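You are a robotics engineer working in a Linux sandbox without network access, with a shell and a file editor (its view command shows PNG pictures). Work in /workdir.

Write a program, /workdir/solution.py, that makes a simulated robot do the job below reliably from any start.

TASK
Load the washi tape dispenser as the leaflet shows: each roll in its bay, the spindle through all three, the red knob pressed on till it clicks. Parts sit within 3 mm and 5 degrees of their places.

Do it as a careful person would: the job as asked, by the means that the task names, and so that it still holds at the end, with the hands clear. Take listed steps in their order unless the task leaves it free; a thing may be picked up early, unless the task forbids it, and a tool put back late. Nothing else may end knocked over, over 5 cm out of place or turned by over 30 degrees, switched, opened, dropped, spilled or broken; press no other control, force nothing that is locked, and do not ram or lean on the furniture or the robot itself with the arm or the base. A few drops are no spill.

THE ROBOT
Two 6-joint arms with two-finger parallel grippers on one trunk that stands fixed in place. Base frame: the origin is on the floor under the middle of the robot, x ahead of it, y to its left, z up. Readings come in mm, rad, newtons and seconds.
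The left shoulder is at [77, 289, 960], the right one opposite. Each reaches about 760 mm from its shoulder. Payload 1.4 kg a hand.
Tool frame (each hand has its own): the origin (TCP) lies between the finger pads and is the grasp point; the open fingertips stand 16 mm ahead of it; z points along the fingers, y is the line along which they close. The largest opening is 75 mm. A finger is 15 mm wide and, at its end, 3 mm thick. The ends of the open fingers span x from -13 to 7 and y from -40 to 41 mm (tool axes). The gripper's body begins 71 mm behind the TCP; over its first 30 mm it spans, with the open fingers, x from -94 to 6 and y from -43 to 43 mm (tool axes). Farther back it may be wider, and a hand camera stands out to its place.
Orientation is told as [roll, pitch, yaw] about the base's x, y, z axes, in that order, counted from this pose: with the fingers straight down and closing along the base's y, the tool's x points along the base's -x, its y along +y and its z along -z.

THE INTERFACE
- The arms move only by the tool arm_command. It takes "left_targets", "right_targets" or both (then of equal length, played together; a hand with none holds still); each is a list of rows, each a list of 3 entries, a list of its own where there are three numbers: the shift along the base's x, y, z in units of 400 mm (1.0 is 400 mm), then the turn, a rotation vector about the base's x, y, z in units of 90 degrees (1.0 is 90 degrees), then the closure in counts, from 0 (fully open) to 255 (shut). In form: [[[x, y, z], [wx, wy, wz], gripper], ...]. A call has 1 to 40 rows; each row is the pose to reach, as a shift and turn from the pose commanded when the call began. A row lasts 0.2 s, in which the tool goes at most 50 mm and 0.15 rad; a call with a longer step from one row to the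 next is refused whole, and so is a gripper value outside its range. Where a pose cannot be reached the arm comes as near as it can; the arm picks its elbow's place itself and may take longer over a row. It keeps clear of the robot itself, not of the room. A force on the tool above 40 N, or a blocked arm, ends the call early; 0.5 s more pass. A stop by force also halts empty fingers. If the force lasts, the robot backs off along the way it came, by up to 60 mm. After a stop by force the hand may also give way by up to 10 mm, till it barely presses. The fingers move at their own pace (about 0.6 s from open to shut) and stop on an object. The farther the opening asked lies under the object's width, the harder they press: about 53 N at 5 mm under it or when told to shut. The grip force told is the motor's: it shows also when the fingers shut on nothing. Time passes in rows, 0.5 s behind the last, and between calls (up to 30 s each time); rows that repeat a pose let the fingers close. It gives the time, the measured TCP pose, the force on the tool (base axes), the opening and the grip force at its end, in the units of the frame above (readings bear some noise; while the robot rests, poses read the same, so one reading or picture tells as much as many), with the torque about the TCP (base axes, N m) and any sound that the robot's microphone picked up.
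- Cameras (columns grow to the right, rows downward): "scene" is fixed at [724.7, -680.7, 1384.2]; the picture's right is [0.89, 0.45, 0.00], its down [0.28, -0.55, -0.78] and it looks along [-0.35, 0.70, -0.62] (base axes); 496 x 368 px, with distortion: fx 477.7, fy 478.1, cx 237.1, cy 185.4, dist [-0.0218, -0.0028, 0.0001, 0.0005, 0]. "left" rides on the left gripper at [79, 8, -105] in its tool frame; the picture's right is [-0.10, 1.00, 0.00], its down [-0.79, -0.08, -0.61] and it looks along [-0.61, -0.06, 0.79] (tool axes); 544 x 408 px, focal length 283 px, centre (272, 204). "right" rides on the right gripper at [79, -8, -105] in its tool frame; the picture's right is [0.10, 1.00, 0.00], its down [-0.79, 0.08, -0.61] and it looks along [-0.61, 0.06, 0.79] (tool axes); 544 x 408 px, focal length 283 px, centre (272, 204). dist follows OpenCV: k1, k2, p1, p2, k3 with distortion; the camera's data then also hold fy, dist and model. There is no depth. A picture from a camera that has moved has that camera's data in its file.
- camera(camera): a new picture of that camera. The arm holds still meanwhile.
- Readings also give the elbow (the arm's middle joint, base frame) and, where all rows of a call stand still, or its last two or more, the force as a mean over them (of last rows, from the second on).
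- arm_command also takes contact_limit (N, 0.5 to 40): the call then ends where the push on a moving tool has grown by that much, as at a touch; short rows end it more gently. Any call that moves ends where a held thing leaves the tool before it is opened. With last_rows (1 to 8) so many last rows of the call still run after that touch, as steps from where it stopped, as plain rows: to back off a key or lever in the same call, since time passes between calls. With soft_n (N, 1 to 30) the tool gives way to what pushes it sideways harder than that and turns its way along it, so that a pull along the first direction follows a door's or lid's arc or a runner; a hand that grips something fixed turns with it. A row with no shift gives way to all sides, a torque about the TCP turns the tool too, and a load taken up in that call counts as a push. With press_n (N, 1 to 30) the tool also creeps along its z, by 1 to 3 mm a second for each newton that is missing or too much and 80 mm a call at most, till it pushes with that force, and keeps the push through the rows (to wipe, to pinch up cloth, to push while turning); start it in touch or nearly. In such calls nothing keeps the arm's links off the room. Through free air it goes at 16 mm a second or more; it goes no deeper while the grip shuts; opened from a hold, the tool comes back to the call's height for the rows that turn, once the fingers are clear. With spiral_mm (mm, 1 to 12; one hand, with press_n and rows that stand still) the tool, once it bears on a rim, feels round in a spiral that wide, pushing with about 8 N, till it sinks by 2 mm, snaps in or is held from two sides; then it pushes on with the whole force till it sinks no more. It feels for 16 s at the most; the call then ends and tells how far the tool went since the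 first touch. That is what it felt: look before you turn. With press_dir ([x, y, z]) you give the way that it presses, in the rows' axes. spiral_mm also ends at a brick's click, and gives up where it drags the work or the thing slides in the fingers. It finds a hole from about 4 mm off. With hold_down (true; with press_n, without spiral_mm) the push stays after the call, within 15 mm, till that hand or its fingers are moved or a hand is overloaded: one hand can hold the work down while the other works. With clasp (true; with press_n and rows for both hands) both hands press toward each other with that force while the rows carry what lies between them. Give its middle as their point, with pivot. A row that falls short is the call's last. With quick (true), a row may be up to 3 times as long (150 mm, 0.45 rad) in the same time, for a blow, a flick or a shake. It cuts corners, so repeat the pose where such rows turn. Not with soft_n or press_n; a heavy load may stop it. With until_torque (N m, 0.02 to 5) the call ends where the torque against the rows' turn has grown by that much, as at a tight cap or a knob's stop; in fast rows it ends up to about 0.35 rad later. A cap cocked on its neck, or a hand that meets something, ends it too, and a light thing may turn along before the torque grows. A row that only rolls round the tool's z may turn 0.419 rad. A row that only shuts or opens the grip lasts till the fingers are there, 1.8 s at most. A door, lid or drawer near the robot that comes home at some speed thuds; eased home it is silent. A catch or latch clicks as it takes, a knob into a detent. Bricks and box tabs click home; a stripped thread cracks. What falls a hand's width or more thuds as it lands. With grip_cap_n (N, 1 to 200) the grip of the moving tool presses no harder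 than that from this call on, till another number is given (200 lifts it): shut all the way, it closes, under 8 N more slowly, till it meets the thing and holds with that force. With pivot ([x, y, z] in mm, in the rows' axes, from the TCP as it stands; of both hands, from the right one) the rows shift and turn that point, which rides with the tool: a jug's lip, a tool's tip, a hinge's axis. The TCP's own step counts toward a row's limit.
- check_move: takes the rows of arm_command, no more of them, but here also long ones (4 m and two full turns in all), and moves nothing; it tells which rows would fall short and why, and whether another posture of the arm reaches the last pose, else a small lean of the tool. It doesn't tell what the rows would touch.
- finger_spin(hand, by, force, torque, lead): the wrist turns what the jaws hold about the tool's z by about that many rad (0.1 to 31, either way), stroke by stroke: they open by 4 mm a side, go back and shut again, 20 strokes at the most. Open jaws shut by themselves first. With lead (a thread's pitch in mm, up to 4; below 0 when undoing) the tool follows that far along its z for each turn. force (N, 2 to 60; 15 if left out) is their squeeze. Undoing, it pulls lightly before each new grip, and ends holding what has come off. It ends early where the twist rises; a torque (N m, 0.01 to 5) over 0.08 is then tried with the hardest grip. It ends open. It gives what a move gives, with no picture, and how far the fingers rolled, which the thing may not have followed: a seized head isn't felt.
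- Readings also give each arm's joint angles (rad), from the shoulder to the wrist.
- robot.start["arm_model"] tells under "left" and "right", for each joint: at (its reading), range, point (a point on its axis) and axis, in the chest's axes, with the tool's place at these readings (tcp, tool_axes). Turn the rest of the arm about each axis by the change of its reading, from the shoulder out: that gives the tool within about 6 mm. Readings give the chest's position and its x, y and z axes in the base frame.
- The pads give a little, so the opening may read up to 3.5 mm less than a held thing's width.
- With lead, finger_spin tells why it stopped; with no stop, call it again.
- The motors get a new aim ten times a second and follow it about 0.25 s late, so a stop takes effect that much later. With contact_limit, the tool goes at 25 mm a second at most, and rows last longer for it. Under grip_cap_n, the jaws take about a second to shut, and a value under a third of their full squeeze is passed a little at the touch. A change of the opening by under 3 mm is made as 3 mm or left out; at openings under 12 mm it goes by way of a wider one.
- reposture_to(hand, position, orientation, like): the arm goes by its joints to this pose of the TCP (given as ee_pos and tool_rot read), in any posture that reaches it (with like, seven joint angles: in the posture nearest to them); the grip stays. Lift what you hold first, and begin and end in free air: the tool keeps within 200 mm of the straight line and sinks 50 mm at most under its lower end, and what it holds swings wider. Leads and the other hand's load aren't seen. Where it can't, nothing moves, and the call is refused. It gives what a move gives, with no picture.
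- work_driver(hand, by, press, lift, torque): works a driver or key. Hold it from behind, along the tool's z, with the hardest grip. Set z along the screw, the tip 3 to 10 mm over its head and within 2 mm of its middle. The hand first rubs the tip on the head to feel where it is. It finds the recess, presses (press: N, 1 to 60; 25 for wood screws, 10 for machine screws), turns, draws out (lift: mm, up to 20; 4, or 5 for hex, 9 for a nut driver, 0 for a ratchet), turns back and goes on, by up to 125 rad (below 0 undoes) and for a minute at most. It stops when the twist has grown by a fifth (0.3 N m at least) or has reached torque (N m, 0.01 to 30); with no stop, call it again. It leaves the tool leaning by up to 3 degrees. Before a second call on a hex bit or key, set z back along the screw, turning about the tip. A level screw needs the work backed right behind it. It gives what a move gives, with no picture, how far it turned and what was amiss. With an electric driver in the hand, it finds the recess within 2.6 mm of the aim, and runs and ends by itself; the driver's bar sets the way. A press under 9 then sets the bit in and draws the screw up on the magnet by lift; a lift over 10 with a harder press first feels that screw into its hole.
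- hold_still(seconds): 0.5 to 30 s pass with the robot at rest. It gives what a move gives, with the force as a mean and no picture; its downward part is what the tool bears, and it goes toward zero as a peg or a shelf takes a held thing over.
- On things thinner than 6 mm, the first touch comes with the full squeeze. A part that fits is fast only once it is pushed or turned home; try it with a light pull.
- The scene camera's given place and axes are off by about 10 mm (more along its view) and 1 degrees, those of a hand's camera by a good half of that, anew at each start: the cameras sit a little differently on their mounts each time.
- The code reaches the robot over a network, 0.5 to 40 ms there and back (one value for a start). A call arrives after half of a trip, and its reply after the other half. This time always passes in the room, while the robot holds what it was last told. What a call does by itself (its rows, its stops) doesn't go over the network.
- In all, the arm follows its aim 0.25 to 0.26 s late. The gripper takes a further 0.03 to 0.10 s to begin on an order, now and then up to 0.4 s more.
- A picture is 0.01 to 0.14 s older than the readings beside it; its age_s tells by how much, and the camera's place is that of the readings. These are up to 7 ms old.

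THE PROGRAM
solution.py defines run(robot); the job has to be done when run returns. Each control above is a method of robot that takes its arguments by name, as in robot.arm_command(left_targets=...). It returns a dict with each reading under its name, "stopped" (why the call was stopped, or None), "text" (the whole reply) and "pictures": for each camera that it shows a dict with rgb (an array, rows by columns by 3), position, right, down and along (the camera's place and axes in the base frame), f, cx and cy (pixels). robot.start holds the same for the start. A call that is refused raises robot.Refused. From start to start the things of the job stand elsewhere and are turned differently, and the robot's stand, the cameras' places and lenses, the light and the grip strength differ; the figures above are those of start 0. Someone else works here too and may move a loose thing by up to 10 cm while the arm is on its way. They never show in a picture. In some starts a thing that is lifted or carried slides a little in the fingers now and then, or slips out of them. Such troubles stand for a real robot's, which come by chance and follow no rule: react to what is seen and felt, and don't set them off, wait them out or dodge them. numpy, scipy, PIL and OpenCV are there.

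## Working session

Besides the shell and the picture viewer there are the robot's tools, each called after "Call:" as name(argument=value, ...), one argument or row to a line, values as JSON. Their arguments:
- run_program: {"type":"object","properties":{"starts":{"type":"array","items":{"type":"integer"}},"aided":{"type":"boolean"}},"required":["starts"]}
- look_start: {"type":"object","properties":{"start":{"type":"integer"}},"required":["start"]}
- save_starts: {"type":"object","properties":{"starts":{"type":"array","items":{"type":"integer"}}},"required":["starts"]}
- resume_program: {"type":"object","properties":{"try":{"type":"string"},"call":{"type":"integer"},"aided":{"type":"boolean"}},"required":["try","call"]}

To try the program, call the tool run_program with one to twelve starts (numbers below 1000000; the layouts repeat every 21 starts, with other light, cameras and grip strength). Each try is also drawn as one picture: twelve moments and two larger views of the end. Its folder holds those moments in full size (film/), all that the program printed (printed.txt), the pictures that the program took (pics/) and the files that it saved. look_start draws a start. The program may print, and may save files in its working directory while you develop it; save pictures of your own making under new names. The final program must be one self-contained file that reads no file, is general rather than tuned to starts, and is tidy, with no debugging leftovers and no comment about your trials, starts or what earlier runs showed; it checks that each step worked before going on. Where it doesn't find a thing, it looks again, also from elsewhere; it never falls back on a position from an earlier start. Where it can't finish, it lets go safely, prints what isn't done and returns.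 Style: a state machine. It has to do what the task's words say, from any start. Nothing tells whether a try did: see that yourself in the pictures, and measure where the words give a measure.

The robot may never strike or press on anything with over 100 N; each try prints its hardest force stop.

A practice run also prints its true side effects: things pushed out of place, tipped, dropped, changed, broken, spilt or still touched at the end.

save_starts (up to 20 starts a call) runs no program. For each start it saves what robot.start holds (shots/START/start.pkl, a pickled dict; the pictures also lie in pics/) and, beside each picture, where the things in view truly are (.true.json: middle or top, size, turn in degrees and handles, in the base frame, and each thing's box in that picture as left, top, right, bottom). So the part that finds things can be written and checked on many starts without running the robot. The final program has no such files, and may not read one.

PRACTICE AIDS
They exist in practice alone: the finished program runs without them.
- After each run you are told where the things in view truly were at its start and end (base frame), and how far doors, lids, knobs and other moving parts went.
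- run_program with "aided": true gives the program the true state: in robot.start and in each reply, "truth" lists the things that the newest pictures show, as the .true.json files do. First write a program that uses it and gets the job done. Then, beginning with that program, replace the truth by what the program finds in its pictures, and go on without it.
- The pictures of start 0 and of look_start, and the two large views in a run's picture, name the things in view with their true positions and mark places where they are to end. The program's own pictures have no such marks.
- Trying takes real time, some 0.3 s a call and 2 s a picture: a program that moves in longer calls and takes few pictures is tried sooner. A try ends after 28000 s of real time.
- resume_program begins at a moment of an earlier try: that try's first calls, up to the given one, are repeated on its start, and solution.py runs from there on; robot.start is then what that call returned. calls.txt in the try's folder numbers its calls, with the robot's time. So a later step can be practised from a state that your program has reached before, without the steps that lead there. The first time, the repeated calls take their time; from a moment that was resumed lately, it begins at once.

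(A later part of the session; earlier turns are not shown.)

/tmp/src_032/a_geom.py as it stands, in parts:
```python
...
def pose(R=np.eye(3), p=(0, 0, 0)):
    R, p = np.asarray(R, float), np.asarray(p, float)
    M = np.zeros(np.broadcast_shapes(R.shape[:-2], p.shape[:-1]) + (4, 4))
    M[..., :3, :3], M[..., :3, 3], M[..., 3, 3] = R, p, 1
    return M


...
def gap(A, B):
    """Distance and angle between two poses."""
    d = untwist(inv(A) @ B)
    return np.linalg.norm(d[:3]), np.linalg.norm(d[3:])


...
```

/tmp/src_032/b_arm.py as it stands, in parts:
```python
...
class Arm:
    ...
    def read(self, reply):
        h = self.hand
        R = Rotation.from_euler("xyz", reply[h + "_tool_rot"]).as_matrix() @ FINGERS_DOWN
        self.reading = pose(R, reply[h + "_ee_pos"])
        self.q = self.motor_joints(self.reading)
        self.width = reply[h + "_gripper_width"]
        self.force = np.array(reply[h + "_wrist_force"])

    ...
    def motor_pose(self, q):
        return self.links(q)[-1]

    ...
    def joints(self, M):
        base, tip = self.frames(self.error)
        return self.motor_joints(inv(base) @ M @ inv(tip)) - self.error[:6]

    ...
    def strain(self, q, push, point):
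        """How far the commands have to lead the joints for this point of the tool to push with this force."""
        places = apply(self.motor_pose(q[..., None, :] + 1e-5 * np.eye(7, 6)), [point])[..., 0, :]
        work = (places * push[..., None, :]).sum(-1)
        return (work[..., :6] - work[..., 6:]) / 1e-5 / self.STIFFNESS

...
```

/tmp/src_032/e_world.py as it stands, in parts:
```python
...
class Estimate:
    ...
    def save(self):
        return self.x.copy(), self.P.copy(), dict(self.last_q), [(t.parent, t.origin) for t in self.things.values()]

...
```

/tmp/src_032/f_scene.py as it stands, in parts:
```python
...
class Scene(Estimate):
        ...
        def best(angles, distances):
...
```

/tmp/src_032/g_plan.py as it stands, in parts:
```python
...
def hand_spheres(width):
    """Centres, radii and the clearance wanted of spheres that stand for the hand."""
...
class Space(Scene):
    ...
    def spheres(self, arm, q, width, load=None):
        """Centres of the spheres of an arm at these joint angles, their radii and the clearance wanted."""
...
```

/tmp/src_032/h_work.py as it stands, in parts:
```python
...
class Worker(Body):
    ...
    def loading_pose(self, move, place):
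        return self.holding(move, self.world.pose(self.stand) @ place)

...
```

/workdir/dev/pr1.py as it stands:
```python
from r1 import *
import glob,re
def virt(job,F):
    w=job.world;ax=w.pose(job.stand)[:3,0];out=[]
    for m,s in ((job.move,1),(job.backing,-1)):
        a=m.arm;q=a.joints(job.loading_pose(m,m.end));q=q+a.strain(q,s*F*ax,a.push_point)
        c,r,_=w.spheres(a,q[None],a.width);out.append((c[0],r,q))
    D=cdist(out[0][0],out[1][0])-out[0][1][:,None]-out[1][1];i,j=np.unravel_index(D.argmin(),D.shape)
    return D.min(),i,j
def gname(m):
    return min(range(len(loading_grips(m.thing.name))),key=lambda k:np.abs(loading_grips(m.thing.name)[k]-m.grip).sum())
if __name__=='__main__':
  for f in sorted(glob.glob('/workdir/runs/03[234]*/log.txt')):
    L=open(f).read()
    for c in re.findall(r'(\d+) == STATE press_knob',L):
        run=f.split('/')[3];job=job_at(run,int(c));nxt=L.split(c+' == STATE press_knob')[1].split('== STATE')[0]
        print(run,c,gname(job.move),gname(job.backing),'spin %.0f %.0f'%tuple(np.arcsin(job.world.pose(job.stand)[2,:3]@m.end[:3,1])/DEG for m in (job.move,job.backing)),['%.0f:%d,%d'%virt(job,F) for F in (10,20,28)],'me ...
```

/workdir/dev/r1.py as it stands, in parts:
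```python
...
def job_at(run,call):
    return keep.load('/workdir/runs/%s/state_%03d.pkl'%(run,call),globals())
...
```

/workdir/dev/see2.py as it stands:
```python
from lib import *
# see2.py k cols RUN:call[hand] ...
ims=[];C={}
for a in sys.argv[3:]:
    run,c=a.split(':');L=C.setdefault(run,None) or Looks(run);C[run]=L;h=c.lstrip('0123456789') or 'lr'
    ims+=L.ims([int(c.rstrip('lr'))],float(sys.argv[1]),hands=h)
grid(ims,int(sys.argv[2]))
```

```bash
cd /workdir/dev; cat > pr2.py <<'E'
from pr1 import *
def virt2(job,F,big=False):
    w=job.world;ax=w.pose(job.stand)[:3,0];out=[]
    for m,s in ((job.move,1),(job.backing,-1)):
        a=m.arm;q=a.joints(job.loading_pose(m,m.end));q2=q+a.strain(q,s*F*ax,a.push_point)
        c,r,_=w.spheres(a,np.array([q,q2]),a.width);out.append((c,r))
    res=[]
    for k,l in ((1,0),(0,1),(1,1)):
        D=cdist(out[0][0][k],out[1][0][l])-out[0][1][:,None]-out[1][1]
        D[out[0][1]<10]=999;D[:,out[1][1]<10]=999
        i,j=np.unravel_index(D.argmin(),D.shape);res.append('%4.0f:%d,%d'%(D.min(),i,j))
    return ' '.join(res)
print(len(hand_spheres(28)));print([(i,tuple(r[:4])) for i,r in enumerate(hand_spheres(28)) if r[3]>=10])
for f in sorted(glob.glob('/workdir/runs/03[234]*/log.txt')):
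    L=open(f).read()
    for c in re.findall(r'(\d+) == STATE press_knob',L):
        run=f.split('/')[3];job=job_at(run,int(c));nxt=L.split(c+' == STATE press_knob')[1].split('== STATE')[0]
        print('%-13s'%run,c,gname(job.move),gname(job.backing),virt2(job,15),'|',virt2(job,20),'meet'*('would meet' in nxt),'blocked'*('blocked' in nxt),re.findall(r'press (\d+)',nxt),'snap'*('snap' in nxt))
E
python pr2.py; grep -h "TEXT" ../runs/034_start3/log.txt | cut -c1-520 | head -12
```

```text
155
[(140, (np.float64(-8.0), np.float64(-29.0), np.float64(-86.0), np.float64(15.0))), (141, (np.float64(-8.0), np.float64(0.0), np.float64(-86.0), np.float64(15.0))), (142, (np.float64(-8.0), np.float64(29.0), np.float64(-86.0), np.float64(15.0))), (143, (np.float64(-44.0), np.float64(-29.0), np.float64(-86.0), np.float64(15.0))), (144, (np.float64(-44.0), np.float64(0.0), np.float64(-86.0), np.float64(15.0))), (145, (np.float64(-44.0), np.float64(29.0), np.float64(-86.0), np.float64(15.0))), (146, (np.float64(-80.0), np.float64(-29.0), np.float64(-86.0), np.float64(15.0))), (147, (np.float64(-80.0), np.float64(0.0), np.float64(-86.0), np.float64(15.0))), (148, (np.float64(-80.0), np.float64(29.0), np.float64(-86.0), np.float64(15.0))), (149, (np.float64(-44.0), np.float64(0.0), np.float64(-120.0), np.float64(35.0))), (150, (np.float64(-44.0), np.float64(0.0), np.float64(-150.0), np.float64(35.0))), (151, (np.float64(-78.0), np.float64(0.0), np.float64(-115.0), np.float64(20.0))), (152, (np.float64(84.0), np.float64(0.0), np.float64(-112.0), np.float64(21.0))), (153, (np.float64(55.0), np.float64(0.0), np.float64(-120.0), np.float64(12.0))), (154, (np.float64(25.0), np.float64(0.0), np.float64(-125.0), np.float64(12.0)))]
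032_start88   251 0 0   80:140,152   51:146,152   47:140,152 |   76:140,152   46:146,152   40:140,152   ['20'] snap
032_start89   297 0 0   72:143,152   47:146,152   33:143,152 |   66:140,152   43:146,152   28:143,152   ['20'] snap
032_start90   260 0 0   60:143,152   35:146,152    9:143,152 |   56:140,152   31:146,152  -10:143,152   ['20'] snap
032_start91   309 0 1   52:143,152   47:146,142   38:143,142 |   49:140,152   26:146,142   22:140,142   ['20'] snap
032_start92   247 0 0   56:147,152   41:146,152    3:146,152 |   54:144,152   40:146,152  -13:146,152   ['20'] snap
032_start93   242 0 0   46:147,152   42:146,152    0:146,152 |   39:147,152   44:146,152  -10:146,152   ['20'] snap
032_start94   320 0 0   28:147,152   42:146,152  -12:146,152 |   20:147,152   49:146,152  -11:146,153  blocked ['20', '24'] snap
032_start95   283 0 0   72:143,152   36:146,152   31:143,152 |   66:140,152   29:146,152   22:140,152   ['20'] snap
032_start96   306 0 0   70:143,152   40:146,152   26:143,152 |   63:140,152   35:146,152   17:140,152   ['20'] snap
032_start97   274 0 0   58:143,152   32:146,152   15:143,152 |   53:140,152   28:146,152   11:143,152   ['20'] snap
032_start98   276 0 0   46:147,152   43:146,152   -2:146,152 |   41:147,152   46:146,152   -9:146,152   ['20'] snap
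032_start99   280 0 0   69:146,152   51:146,152   37:146,152 |   66:143,152   53:146,152   40:146,152   ['20'] snap
033_start100  313 0 0   72:143,152   43:146,152   30:143,152 |   65:140,152   37:146,152   23:140,152   ['20'] snap
033_start101  239 0 0   53:145,152   53:148,152   20:148,152 |   42:145,152   58:148,152   11:156,152   ['20'] snap
033_start102  233 0 0   68:146,152   47:146,152   37:146,152 |   64:143,152   48:146,152   41:143,152   ['20'] snap
033_start103  229 0 0   65:143,152   40:146,152   26:143,152 |   62:140,152   37:146,152   22:143,152   ['20'] snap
033_start104  260 0 0   81:143,152   50:146,152   45:143,152 |   76:140,152   46:146,152   41:140,152   ['20'] snap
033_start105  259 0 0   67:143,152   38:146,152   24:143,152 |   61:140,152   34:146,152   17:140,152   ['20'] snap
033_start106  264 0 0   70:143,152   41:146,152   28:143,152 |   64:140,152   35:146,152   16:140,152   ['20'] snap
033_start107  253 0 0   64:146,152   45:146,152   32:146,152 |   60:143,152   50:146,152   38:140,142   ['20'] snap
033_start108  251 0 0   82:143,152   57:146,152   55:143,152 |   77:140,152   55:146,152   56:140,152   ['20'] snap
033_start109  248 0 0   81:140,152   52:146,152   48:140,152 |   77:140,152   47:146,152   42:140,152   ['20'] snap
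033_start110  287 0 0   68:143,152   43:146,152   30:143,152 |   63:140,152   40:146,152   26:143,152   ['20'] snap
033_start111  276 0 0   67:143,152   38:146,152   17:143,152 |   62:140,152   33:146,152    4:140,152   ['20'] snap
034_start0    624 2 0   33:140,152   15:146,152   11:140,152 |   35:140,152   22:146,152   25:140,152  blocked [] 
034_start1    308 0 0   69:143,152   40:146,152   28:143,152 |   62:140,152   35:146,152   19:140,152   ['20'] snap
034_start12   392 2 0   76:140,152   65:146,152   68:140,152 |   82:140,152   58:146,142   81:140,152  blocked ['20', '24', '28', '32'] 
034_start12   751 2 0   59:140,152   38:146,152   42:140,152 |   65:140,152   40:146,152   56:140,152   ['20'] snap
034_start20   332 0 0   65:143,152   41:146,152   29:143,152 |   61:140,152   39:146,152   26:143,152   ['20'] snap
034_start3    344 2 0   56:140,152   44:146,152   50:140,152 |   59:140,152   38:146,142   58:140,142 meet blocked ['20', '24', '28', '32'] 
034_start3    400 2 0   56:140,152   43:146,152   49:140,152 |   59:140,152   37:146,142   56:140,142 meet blocked ['20', '24', '28', '32'] 
034_start3    460 2 0   55:140,152   42:146,152   47:140,152 |   57:140,152   36:146,142   56:140,142 meet blocked ['20', '24', '28', '32'] 
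034_start3    538 2 0   61:140,152   42:146,152   47:140,152 |   61:140,152   44:146,142   58:140,142   ['20'] snap
034_start8    347 0 0   58:146,152   42:146,152    5:146,152 |   57:143,152   41:146,152  -11:146,152   ['20'] snap
034_start9    287 0 2   89:145,152   89:148,152   57:148,152 |   79:145,152   85:148,152   49:148,152   ['20'] snap
346 TEXT ['left hand out of reach, approached as far as the arm can: row 5 (row 5: the arm would meet the other arm; short by 3.0 mm and 0.017 rad)', 'stopped in row 6 (left hand): the arm was blocked (hand on something outside); the commanded pose is now the measured one']
349 TEXT ['left hand out of reach, approached as far as the arm can: row 3 (row 3: the arm would meet the other arm; short by 21.0 mm and 0.07 rad)', 'right hand out of reach, approached as far as the arm can: row 3 (row 3: the arm would meet the other arm; short by 11.0 mm and 0.035 rad)', 'stopped in row 4 (left hand): the arm was blocked (hand on something outside); the commanded pose is now the measured one']
352 TEXT ['left hand out of reach, approached as far as the arm can: row 2 (row 2: the arm would meet the other arm; short by 8.0 mm and 0.035 rad)', 'stopped in row 3 (left hand): the arm was blocked (hand on something outside); the commanded pose is now the measured one']
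355 TEXT ['left hand out of reach, approached as far as the arm can: row 3 (row 3: the arm would meet the other arm; short by 29.0 mm and 0.105 rad)', 'right hand out of reach, approached as far as the arm can: row 3 (row 3: the arm would meet the other arm; short by 11.0 mm and 0.035 rad)', 'stopped in row 4 (left hand): the arm was blocked (hand on something outside); the commanded pose is now the measured one']
402 TEXT ['left hand out of reach, approached as far as the arm can: row 4 (row 4: the arm would meet the other arm; short by 7.0 mm and 0.017 rad)', 'stopped in row 5 (left hand): the arm was blocked (hand on something outside); the commanded pose is now the measured one']
405 TEXT ['left hand out of reach, approached as far as the arm can: row 3 (row 3: the arm would meet the other arm; short by 24.0 mm and 0.087 rad)', 'right hand out of reach, approached as far as the arm can: row 3 (row 3: the arm would meet the other arm; short by 11.0 mm and 0.035 rad)', 'stopped in row 4 (left hand): the arm was blocked (hand on something outside); the commanded pose is now the measured one']
408 TEXT ['right hand out of reach, approached as far as the arm can: row 2 (row 2: the arm would meet the other arm; short by 9.0 mm and 0.035 rad)', 'stopped in row 3 (left hand): the arm was blocked (hand on something outside); the commanded pose is now the measured one']
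411 TEXT ['left hand out of reach, approached as far as the arm can: row 3 (row 3: the arm would meet the other arm; short by 27.0 mm and 0.087 rad)', 'right hand out of reach, approached as far as the arm can: row 3 (row 3: the arm would meet the other arm; short by 11.0 mm and 0.035 rad)', 'stopped in row 4 (left hand): the arm was blocked (hand on something outside); the commanded pose is now the measured one']
462 TEXT ['stopped in row 5 (left hand): the arm was blocked (hand on something outside); the commanded pose is now the measured one']
465 TEXT ['left hand out of reach, approached as far as the arm can: row 3 (row 3: the arm would meet the other arm; short by 20.0 mm and 0.07 rad)', 'right hand out of reach, approached as far as the arm can: row 3 (row 3: the arm would meet the other arm; short by 11.0 mm and 0.035 rad)', 'stopped in row 4 (left hand): the arm was blocked (hand on something outside); the commanded pose is now the measured one']
468 TEXT ['stopped in row 3 (left hand): the arm was blocked (hand on something outside); the commanded pose is now the measured one']
471 TEXT ['left hand out of reach, approached as far as the arm can: row 3 (row 3: the arm would meet the other arm; short by 30.0 mm and 0.105 rad)', 'right hand out of reach, approached as far as the arm can: row 3 (row 3: the arm would meet the other arm; short by 12.0 mm and 0.035 rad)', 'stopped in row 4 (left hand): the arm was blocked (hand on something outside); the commanded pose is now the measured one']
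```

```bash
cd /workdir/dev; cat > pr3.py <<'E'
from pr1 import *
def lead(job,F):
    w=job.world;ax=w.pose(job.stand)[:3,0];out=[]
    for m,s in ((job.move,1),(job.backing,-1)):
        a=m.arm;q=a.joints(job.loading_pose(m,m.end));d=a.strain(q,s*F*ax,a.push_point)
        g=gap(a.motor_pose(q),a.motor_pose(q+d));out.append('%4.0f mm %.2f rad %s'%(g[0],g[1],(d*100).round().astype(int)))
    return ' | '.join(out)
for f in sorted(glob.glob('/workdir/runs/03[234]*/log.txt')):
    L=open(f).read()
    for c in re.findall(r'(\d+) == STATE press_knob',L):
        run=f.split('/')[3];job=job_at(run,int(c));nxt=L.split(c+' == STATE press_knob')[1].split('== STATE')[0]
        print('%-13s'%run,c,gname(job.move),gname(job.backing),lead(job,20),'meet'*('would meet' in nxt),'blocked'*('blocked' in nxt),len(re.findall(r'press (\d+)',nxt)),'snap'*('snap' in nxt))
E
python pr3.py; awk '$1>=380 && $1<=404' ../runs/034_start12/log.txt | grep -v -E 'CHECKPOINT|glide|judge' | cut -c1-250
```

```text
032_start88   251 0 0  141 mm 0.45 rad [  1  -4  -9 -32  -2   0] |  128 mm 0.44 rad [ 13   3   4  22 -27   0]   1 snap
032_start89   297 0 0  135 mm 0.44 rad [  4  -4  -9 -31  -6   0] |  127 mm 0.42 rad [ 14   2   3  18 -29   0]   1 snap
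032_start90   260 0 0  135 mm 0.43 rad [  5  -4  -7 -31  -4   0] |  124 mm 0.43 rad [ 12   2   4  22 -28   1]   1 snap
032_start91   309 0 1  105 mm 0.40 rad [  8  -3  -6 -23 -18   0] |  171 mm 0.49 rad [ 17   0   0   2 -35   0]   1 snap
032_start92   247 0 0   99 mm 0.38 rad [  6  -3  -7 -24 -12   0] |  121 mm 0.37 rad [ 13   0   0   2 -32  -1]   1 snap
032_start93   242 0 0   82 mm 0.32 rad [  9  -2  -4 -17 -15   0] |  128 mm 0.38 rad [ 14   0   0  -2 -32   0]   1 snap
032_start94   320 0 0  109 mm 0.35 rad [ 12  -2  -3 -16 -18   0] |  138 mm 0.41 rad [ 15   0   0  -2 -32   0]  blocked 2 snap
032_start95   283 0 0  143 mm 0.46 rad [  1  -4  -9 -32  -5   0] |  125 mm 0.44 rad [ 13   3   4  23 -26   0]   1 snap
032_start96   306 0 0  144 mm 0.46 rad [  3  -4  -9 -32  -5   0] |  126 mm 0.43 rad [ 13   2   4  21 -27   0]   1 snap
032_start97   274 0 0  137 mm 0.46 rad [  3  -4 -10 -31  -7   0] |  134 mm 0.43 rad [ 14   2   3  16 -30   0]   1 snap
032_start98   276 0 0   93 mm 0.35 rad [ 10  -2  -4 -17 -18  -1] |  134 mm 0.40 rad [ 14   0   0  -3 -32   0]   1 snap
032_start99   280 0 0  113 mm 0.42 rad [  5  -4  -8 -28 -11   0] |  133 mm 0.41 rad [ 15   1   2   8 -31   1]   1 snap
033_start100  313 0 0  140 mm 0.46 rad [  2  -4 -10 -32  -2   0] |  127 mm 0.43 rad [ 13   2   4  22 -27   0]   1 snap
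033_start101  239 0 0  106 mm 0.38 rad [ 12  -1  -2  -7 -25   1] |  127 mm 0.40 rad [ 13  -1  -2 -14 -29   1]   1 snap
033_start102  233 0 0  111 mm 0.40 rad [  5  -3  -8 -27  -9   0] |  130 mm 0.40 rad [ 14   1   2  10 -30   1]   1 snap
033_start103  229 0 0  123 mm 0.42 rad [  4  -4  -8 -28  -5   0] |  131 mm 0.41 rad [ 14   2   3  17 -29  -1]   1 snap
033_start104  260 0 0  128 mm 0.42 rad [  3  -4  -9 -29  -3   0] |  135 mm 0.45 rad [ 14   2   4  20 -28   0]   1 snap
033_start105  259 0 0  136 mm 0.43 rad [  4  -4  -8 -30  -6   0] |  131 mm 0.44 rad [ 13   2   4  21 -29   1]   1 snap
033_start106  264 0 0  141 mm 0.45 rad [  0  -4  -9 -31  -1   0] |  122 mm 0.44 rad [ 12   3   5  26 -25  -1]   1 snap
033_start107  253 0 0  105 mm 0.40 rad [  6  -3  -7 -25 -13   0] |  147 mm 0.43 rad [ 16   1   1   6 -32   0]   1 snap
033_start108  251 0 0  133 mm 0.45 rad [  3  -4  -9 -31  -4   0] |  133 mm 0.44 rad [ 14   2   3  17 -29   0]   1 snap
033_start109  248 0 0  141 mm 0.46 rad [  1  -4  -9 -32  -2   0] |  127 mm 0.44 rad [ 13   3   4  22 -27   0]   1 snap
033_start110  287 0 0  137 mm 0.45 rad [  4  -4  -9 -31  -6   0] |  127 mm 0.42 rad [ 14   2   3  18 -29   0]   1 snap
033_start111  276 0 0  147 mm 0.46 rad [  1  -5  -8 -33   0   0] |  122 mm 0.46 rad [ 11   3   5  30 -24   1]   1 snap
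034_start0    624 2 0  168 mm 0.58 rad [  4  -4  -8 -44  -9   0] |  129 mm 0.44 rad [ 13   2   4  21 -29   1]  blocked 0 
034_start1    308 0 0  136 mm 0.44 rad [  0  -4  -9 -30   0   0] |  124 mm 0.45 rad [ 12   3   5  26 -26  -1]   1 snap
034_start12   392 2 0  169 mm 0.57 rad [  4  -4  -9 -43  -8   0] |  124 mm 0.44 rad [ 13   2   4  17 -28   0]  blocked 4 
034_start12   751 2 0  172 mm 0.57 rad [  2  -4  -9 -43  -5   0] |  127 mm 0.45 rad [ 13   2   4  21 -28   0]   1 snap
034_start20   332 0 0  127 mm 0.42 rad [  4  -4  -9 -29  -4   0] |  128 mm 0.43 rad [ 13   2   3  19 -29   0]   1 snap
034_start3    344 2 0  165 mm 0.56 rad [  3  -4 -10 -41  -9   0] |  132 mm 0.43 rad [ 14   2   3  16 -29   0] meet blocked 4 
034_start3    400 2 0  166 mm 0.56 rad [  3  -4 -10 -42  -9   0] |  132 mm 0.43 rad [ 14   2   3  16 -29   0] meet blocked 4 
034_start3    460 2 0  167 mm 0.57 rad [  3  -4 -10 -42  -8   0] |  132 mm 0.43 rad [ 14   2   3  16 -29   0] meet blocked 4 
034_start3    538 2 0  164 mm 0.56 rad [  3  -4 -10 -41  -8   0] |  131 mm 0.43 rad [ 14   2   3  16 -29   0]   1 snap
034_start8    347 0 0   99 mm 0.39 rad [  6  -3  -7 -24 -12   0] |  121 mm 0.37 rad [ 13   0   0   3 -32  -1]   1 snap
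034_start9    287 0 2  106 mm 0.36 rad [ 12  -1  -2  -8 -23   0] |  107 mm 0.34 rad [ 12  -1  -2  -9 -26   0]   1 snap
381     pic 155 l stand 0.82 
381     pic 155 l knob 0.95 
381 bring knob [-75.5   9.   43. ] off [-0.1  0.6 -1. ] 0.0 in hand [ 1.   0.  -1.7  0.1 -1.5  0.1]
386     pic 156 l stand 0.85 
386     pic 156 l knob 0.94 
386 bring knob [-75.5   9.   43. ] off [-0.3 -1.  -1.8] 0.3 in hand [ 1.1  0.1 -1.8  0.1 -1.5  0.1]
391     pic 157 l stand 0.82 
391     pic 157 l knob 0.95 
391 bring knob [-75.5   9.   43. ] off [ 0.6 -0.4  0.5] 0.2 in hand [ 1.2  0.  -1.9  0.1 -1.5  0.1]
392 engage 2.5 left to go -1.0 [-59.6   7.7  43.6] [58.2  9.4 43. ]
392 == STATE press_knob
393 press 20 [-57.8   7.4  45.6] [54.6  9.9 43.1] [-5.7  6.2 -0.7] [ 7.6 -5.8  0.3]
395 press 24 [-57.7   7.5  45.7] [53.9  9.6 42.8] [-5.   6.1 -0.7] [ 6.9 -6.7 -1.4]
397 press 28 [-57.5   7.5  45.8] [53.9  9.6 42.8] [-6.2  6.8 -0.8] [ 6.5 -7.2  0.5]
398 TEXT ['stopped in row 7 (left hand): the arm was blocked (hand on something outside); the commanded pose is now the measured one']
400 press 32 [-57.6   6.8  45.3] [53.1 10.4 42.6] [-6.6  8.6  1.3] [ 5.  -7.9  0.7]
401 TEXT ['stopped in row 7 (left hand): the arm was blocked (hand on something outside); the commanded pose is now the measured one']
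403 TROUBLE the knob doesn't click
403 == STATE recover
```

```bash
cd /workdir; awk '$1>=202 && $1<=272' runs/034_start0/log.txt | grep -E 'STATE|kno' | cut -c1-200; cd dev; python see2.py 2 3 034_start0:218r 034_start0:233r 034_start0:235r 034_start0:251l 034_start0:257l 034_start0:260l
```

```text
202 == STATE recover
203 == STATE search
209   finding knob 0 0.75 [ 385. -128.  747.] [-0. -0.  1.] [9.  8.1 7. ]
209 judge knob [2.4 1.6]
209 judge knob [2.5 1.3]
209   finding knob 58 0.50 [ 383. -126.  749.] [ 0.9  0.1 -0.3] [7.1 7.9 7.5]
209   finding knob 58 0.36 [ 386. -125.  749.] [-0.6 -0.7 -0.2] [4.7 7.4 4.3]
209   finding knob 58 0.13 [ 366. -156.  783.] [0.5 0.8 0.2] [-2.5  8.  -1.6]
209   finding knob 58 0.20 [ 374. -143.  767.] [ 0.9 -0.3 -0.2] [-1.4  7.8  0.1]
209   finding knob 58 0.27 [ 373. -147.  770.] [-0.7  0.7 -0.2] [-0.1  7.9  1.2]
209   finding knob 58 0.70 [ 385. -126.  746.] [-0. -0.  1.] [7.8 9.  7.1]
209   finding knob 58 0.33 [ 385. -127.  748.] [ 0.7  0.2 -0.6] [6.7 6.  7.8]
209   finding knob 58 0.22 [ 369. -151.  777.] [ 0.4  0.6 -0.7] [-0.3  8.3 -0.9]
209   finding knob 30 0.71 [ 385. -127.  747.] [-0. -0.  1.] [8.3 8.9 7.2]
209   finding knob 30 0.38 [ 385. -126.  749.] [-0.6 -0.7 -0.3] [4.2 7.8]
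209   finding knob 30 0.47 [ 384. -126.  749.] [ 0.9  0.1 -0.4] [7.2 8.  7.6]
209   finding knob 30 0.24 [ 385. -127.  746.] [ 1.  -0.  -0.3] [8.1 7.5 7. ]
209   finding knob 30 0.32 [ 387. -127.  745.] [-0.4 -0.1  0.9] [6.1 5.4 7.9]
209   finding knob 30 0.24 [ 385. -126.  747.] [-0.5  0.8 -0.2] [7.9 5.4 4.2]
209   finding knob 30 0.71 [ 385. -127.  745.] [-0. -0.  1.] [8.2 8.9 7.1]
209   finding knob 30 0.26 [ 387. -127.  746.] [ 0.4  0.1 -0.9] [6.9 6.6 0.8]
209 find knob 0.75
215 == STATE choose
215 world sta(544,-86,737|-51) tea(534,-59,780|-51) pin(550,-79,780|-51) yel(566,-99,781|-51) spi(588,-128,780|127) kno(385,-127,746|-115) table 737.7
215 == STATE fetch knob right -0.1 [ 420. -100.]
218     pic 104 r knob 0.75 
220     pic 105 r knob 0.84 
223     pic 106 r knob 0.69 
224 clasp knob 26.7 [-0.8  0.7 -0.1  0.  -0.2 -0.1]
226     pic 107 r knob 0.68 
226 == STATE set_down
229     loosen knob right [-0.  -0.4 -1.2  0.   4.2 -0. ]
229     pic 109 r knob 0.78 
231     pic 110 r knob 0.65 
235     pic 111 r knob -0.17 LOW
235 TROUBLE the knob isn't where it was expected
235 == STATE recover
236 == STATE search
242     loosen knob left [22.5 -1.6 -3.9  0.   0.7 -0.9]
242     loosen knob right [21.4  1.9 -2.2  0.2 -0.  -5.6]
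242 judge knob [-1.6  7.2  5.2]
248 == STATE choose
248 world sta(542,-79,738|-51) tea(532,-51,781|-51) pin(548,-71,780|-51) yel(564,-92,781|-51) spi(586,-120,780|127) kno(432,-112,751|-54) table 738.0
248 == STATE fetch knob left 1.9 load
251     pic 119 l knob 0.17 LOW
251     pic 119 r knob 0.50 
254     pic 120 l knob 0.28 LOW
257     pic 121 l knob 0.33 LOW
258 clasp knob 26.7 [ 0.9  0.1  0.7  0.3 -0.1  0.3]
260     pic 122 l knob 0.20 LOW
260 TROUBLE the knob isn't where it was expected
260 == STATE recover
261 == STATE search
266 == STATE choose
266 world sta(541,-77,737|-51) tea(531,-50,781|-51) pin(547,-70,780|-52) yel(563,-90,781|-51) spi(585,-119,780|127) kno(436,-114,841|-53) table 737.7
266 == STATE go_on
266 == STATE offer_knob
266 CHECKPOINT offer_knob
270     pic 127 l knob 0.34 LOW
270     pic 127 r knob 0.38 LOW
```

View /workdir/v/a.png

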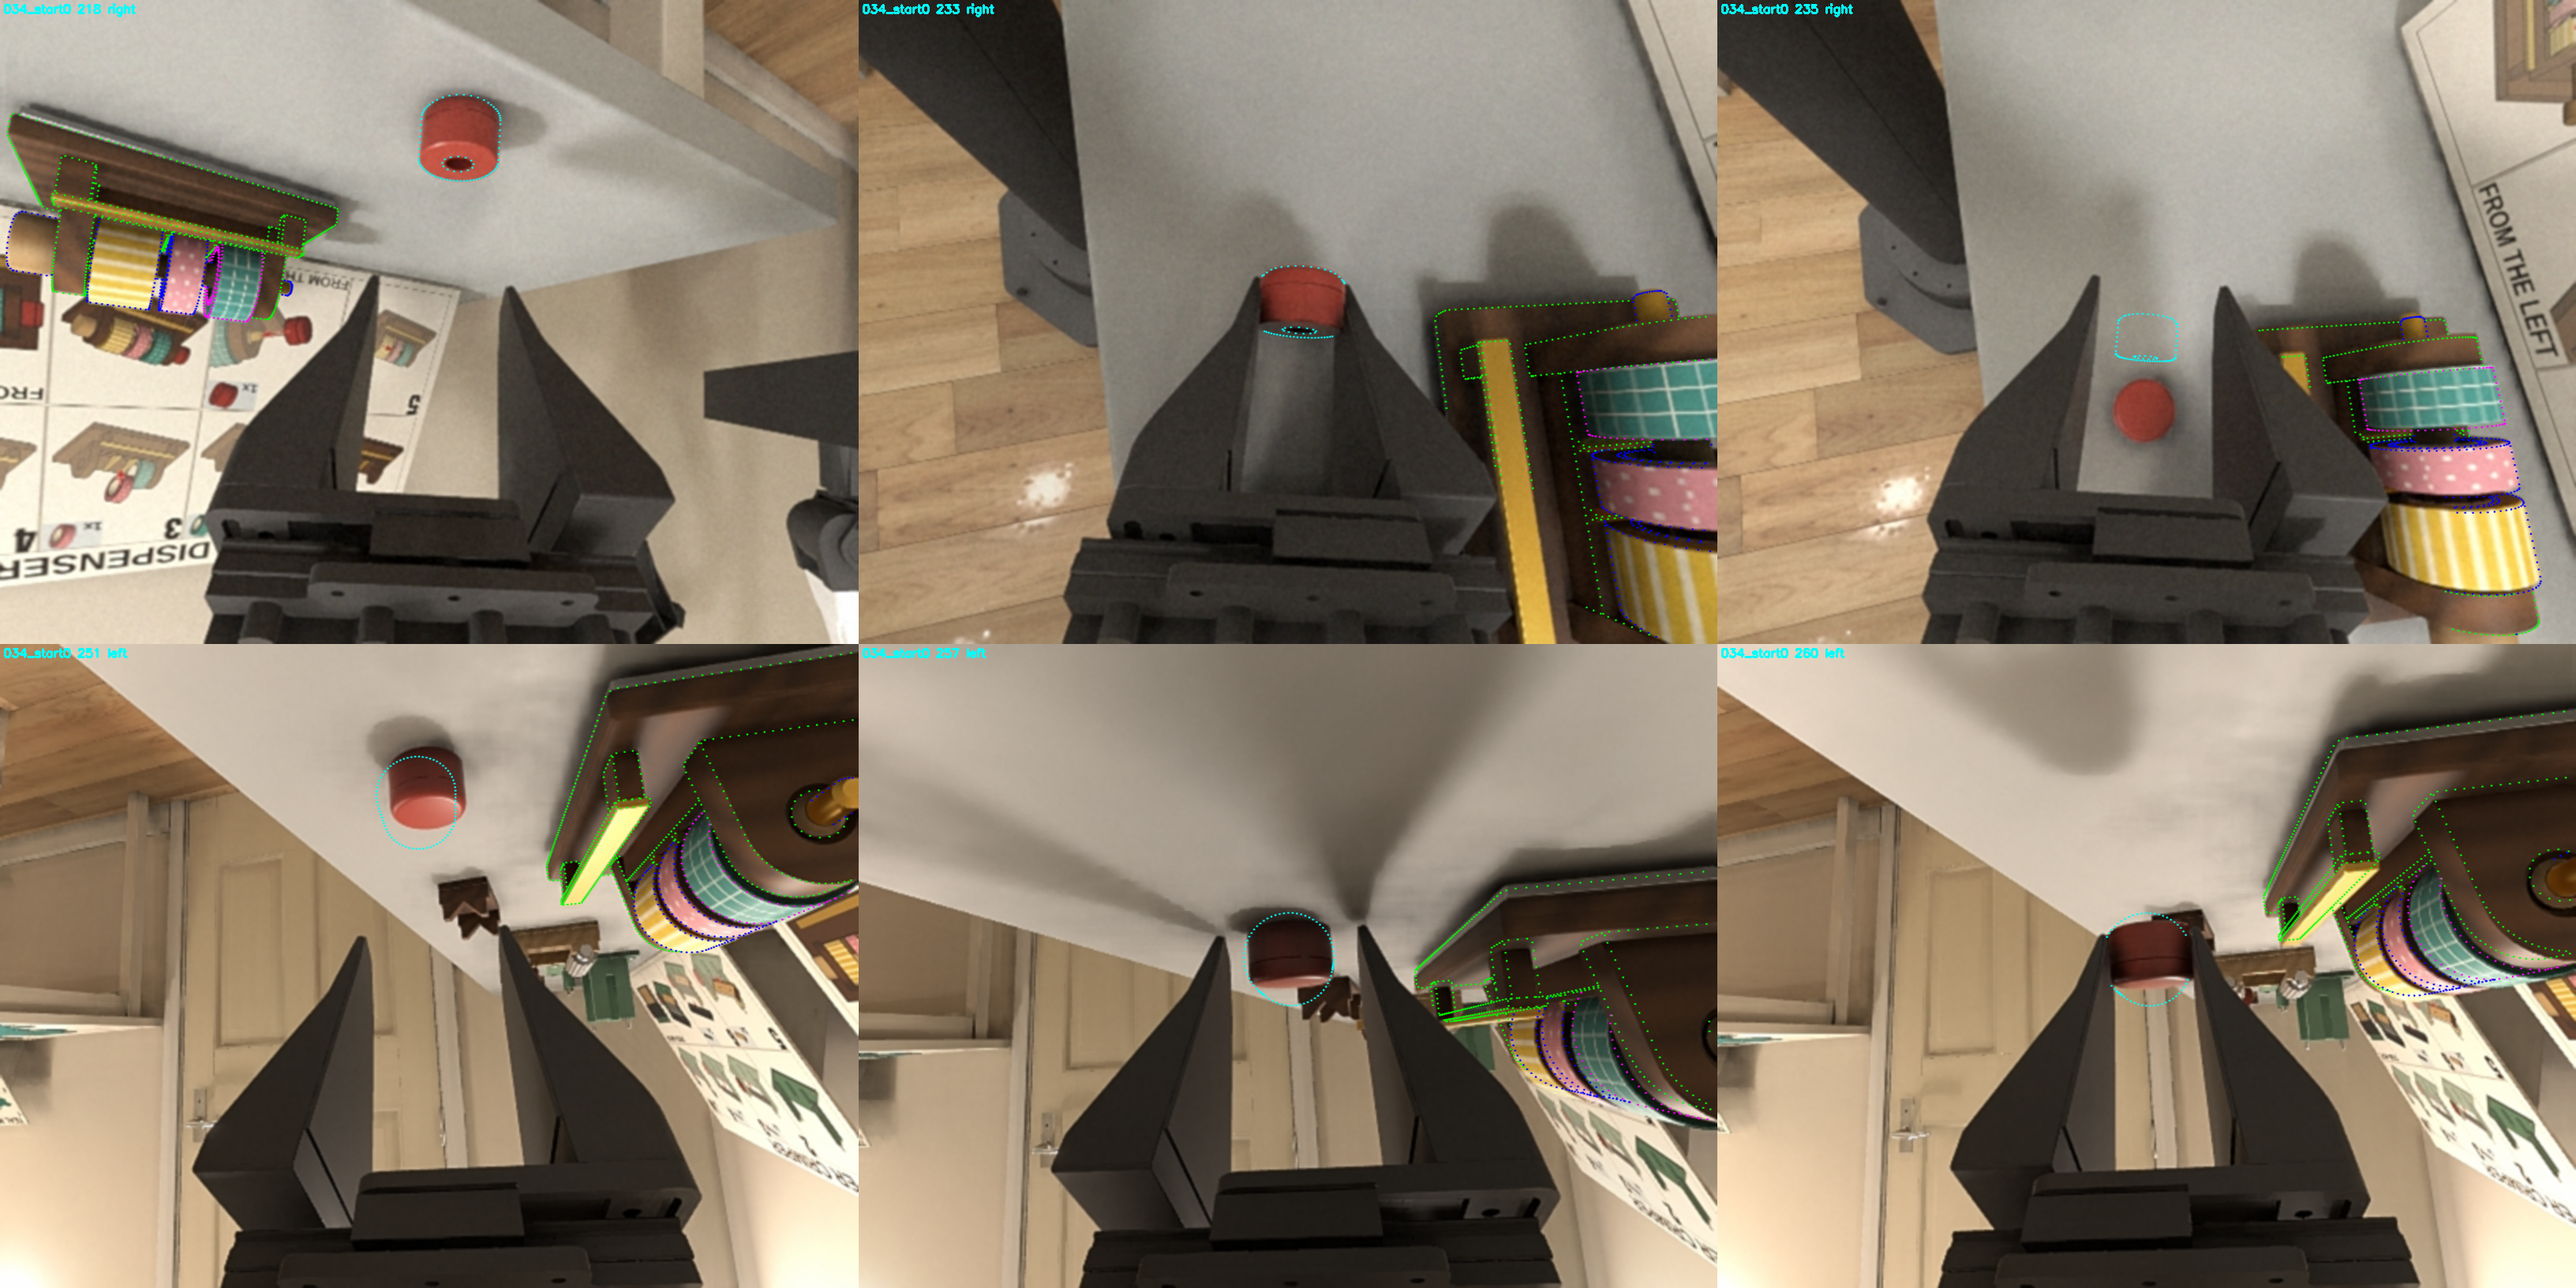

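```bash
cd /workdir/dev; cat > /tmp/st.py <<'E'
import glob,re,collections,numpy as np
S=collections.defaultdict(list)
for f in glob.glob('/workdir/runs/03[23]*/log.txt')+glob.glob('/workdir/runs/028*/log.txt'):
    st='';best={};last=None;held=None
    for l in open(f):
        p=l.split()
        if 'STATE' in l: st=p[3]
        if len(p)>5 and p[1]=='pic':
            k=(p[0],p[4],st);best[k]=max(best.get(k,-9),float(p[5]))
    for (c,n,st),v in best.items(): S[n,st].append(v)
for k in sorted(S):
    v=np.array(S[k])
    if k[0] in('knob','spindle'): print(k,len(v),np.sort(v)[:8],np.percentile(v,[5,50]).round(2))
E
python /tmp/st.py; cat > /tmp/m.py <<'E'
from PIL import Image
ims=[Image.open('/workdir/runs/034_start%d/film.png'%k).crop((50,600,1230,1000)) for k in (16,19,4,2)]
o=Image.new('RGB',(1180,1600));[o.paste(im,(0,400*i)) for i,im in enumerate(ims)];o.save('/workdir/v/a.png')
E
python /tmp/m.py; for k in 16 19 4 2; do grep world ../runs/034_start$k/log.txt | tail -1; done
```

```text
('knob', 'engage_knob') 67 [0.59 0.69 0.69 0.7  0.7  0.71 0.71 0.72] [0.7  0.78]
('knob', 'fetch') 298 [-0.25 -0.1   0.49  0.52  0.56  0.56  0.59  0.59] [0.63 0.81]
('knob', 'offer_knob') 66 [0.67 0.68 0.68 0.71 0.73 0.74 0.75 0.75] [0.72 0.86]
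('knob', 'seat_roll') 58 [0.39 0.45 0.55 0.6  0.66 0.66 0.67 0.68] [0.59 0.86]
('knob', 'set_down') 55 [0.52 0.61 0.64 0.66 0.68 0.7  0.71 0.71] [0.65 0.79]
('knob', 'thread_spindle') 14 [0.66 0.7  0.7  0.78 0.79 0.81 0.81 0.83] [0.69 0.82]
('spindle', 'engage_knob') 30 [0.51 0.54 0.57 0.57 0.57 0.61 0.62 0.62] [0.55 0.68]
('spindle', 'fetch') 289 [0.42 0.43 0.44 0.45 0.47 0.48 0.48 0.48] [0.52 0.68]
('spindle', 'offer_knob') 120 [0.4  0.45 0.46 0.47 0.48 0.48 0.49 0.49] [0.49 0.64]
('spindle', 'seat_roll') 83 [0.38 0.4  0.42 0.44 0.46 0.46 0.46 0.5 ] [0.46 0.68]
('spindle', 'set_down') 39 [0.41 0.41 0.46 0.51 0.52 0.52 0.52 0.53] [0.46 0.64]
('spindle', 'thread_spindle') 326 [0.52 0.52 0.53 0.54 0.54 0.55 0.55 0.55] [0.57 0.65]
195 world sta(503,-2,737|-40) tea(487,22,780|-39) pin(507,6,780|-39) yel(527,-10,780|-40) spi(671,-54,757|177) kno(627,-134,747|177) table 738.5
177 world sta(542,15,735|-50) tea(532,42,778|-50) pin(548,23,778|-49) yel(564,3,778|-50) spi(675,-100,749|144) kno(494,145,746|114) table 737.5
179 world sta(521,-18,738|-39) tea(506,5,782|-39) pin(525,-10,781|-39) yel(546,-27,782|-40) spi(670,-137,753|146) kno(451,-68,748|155) table 739.3
320 world sta(510,126,738|-50) tea(500,153,781|-50) pin(516,133,781|-50) yel(532,113,781|-50) spi(555,85,781|128) kno(726,-232,747|-56) table 738.2
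```

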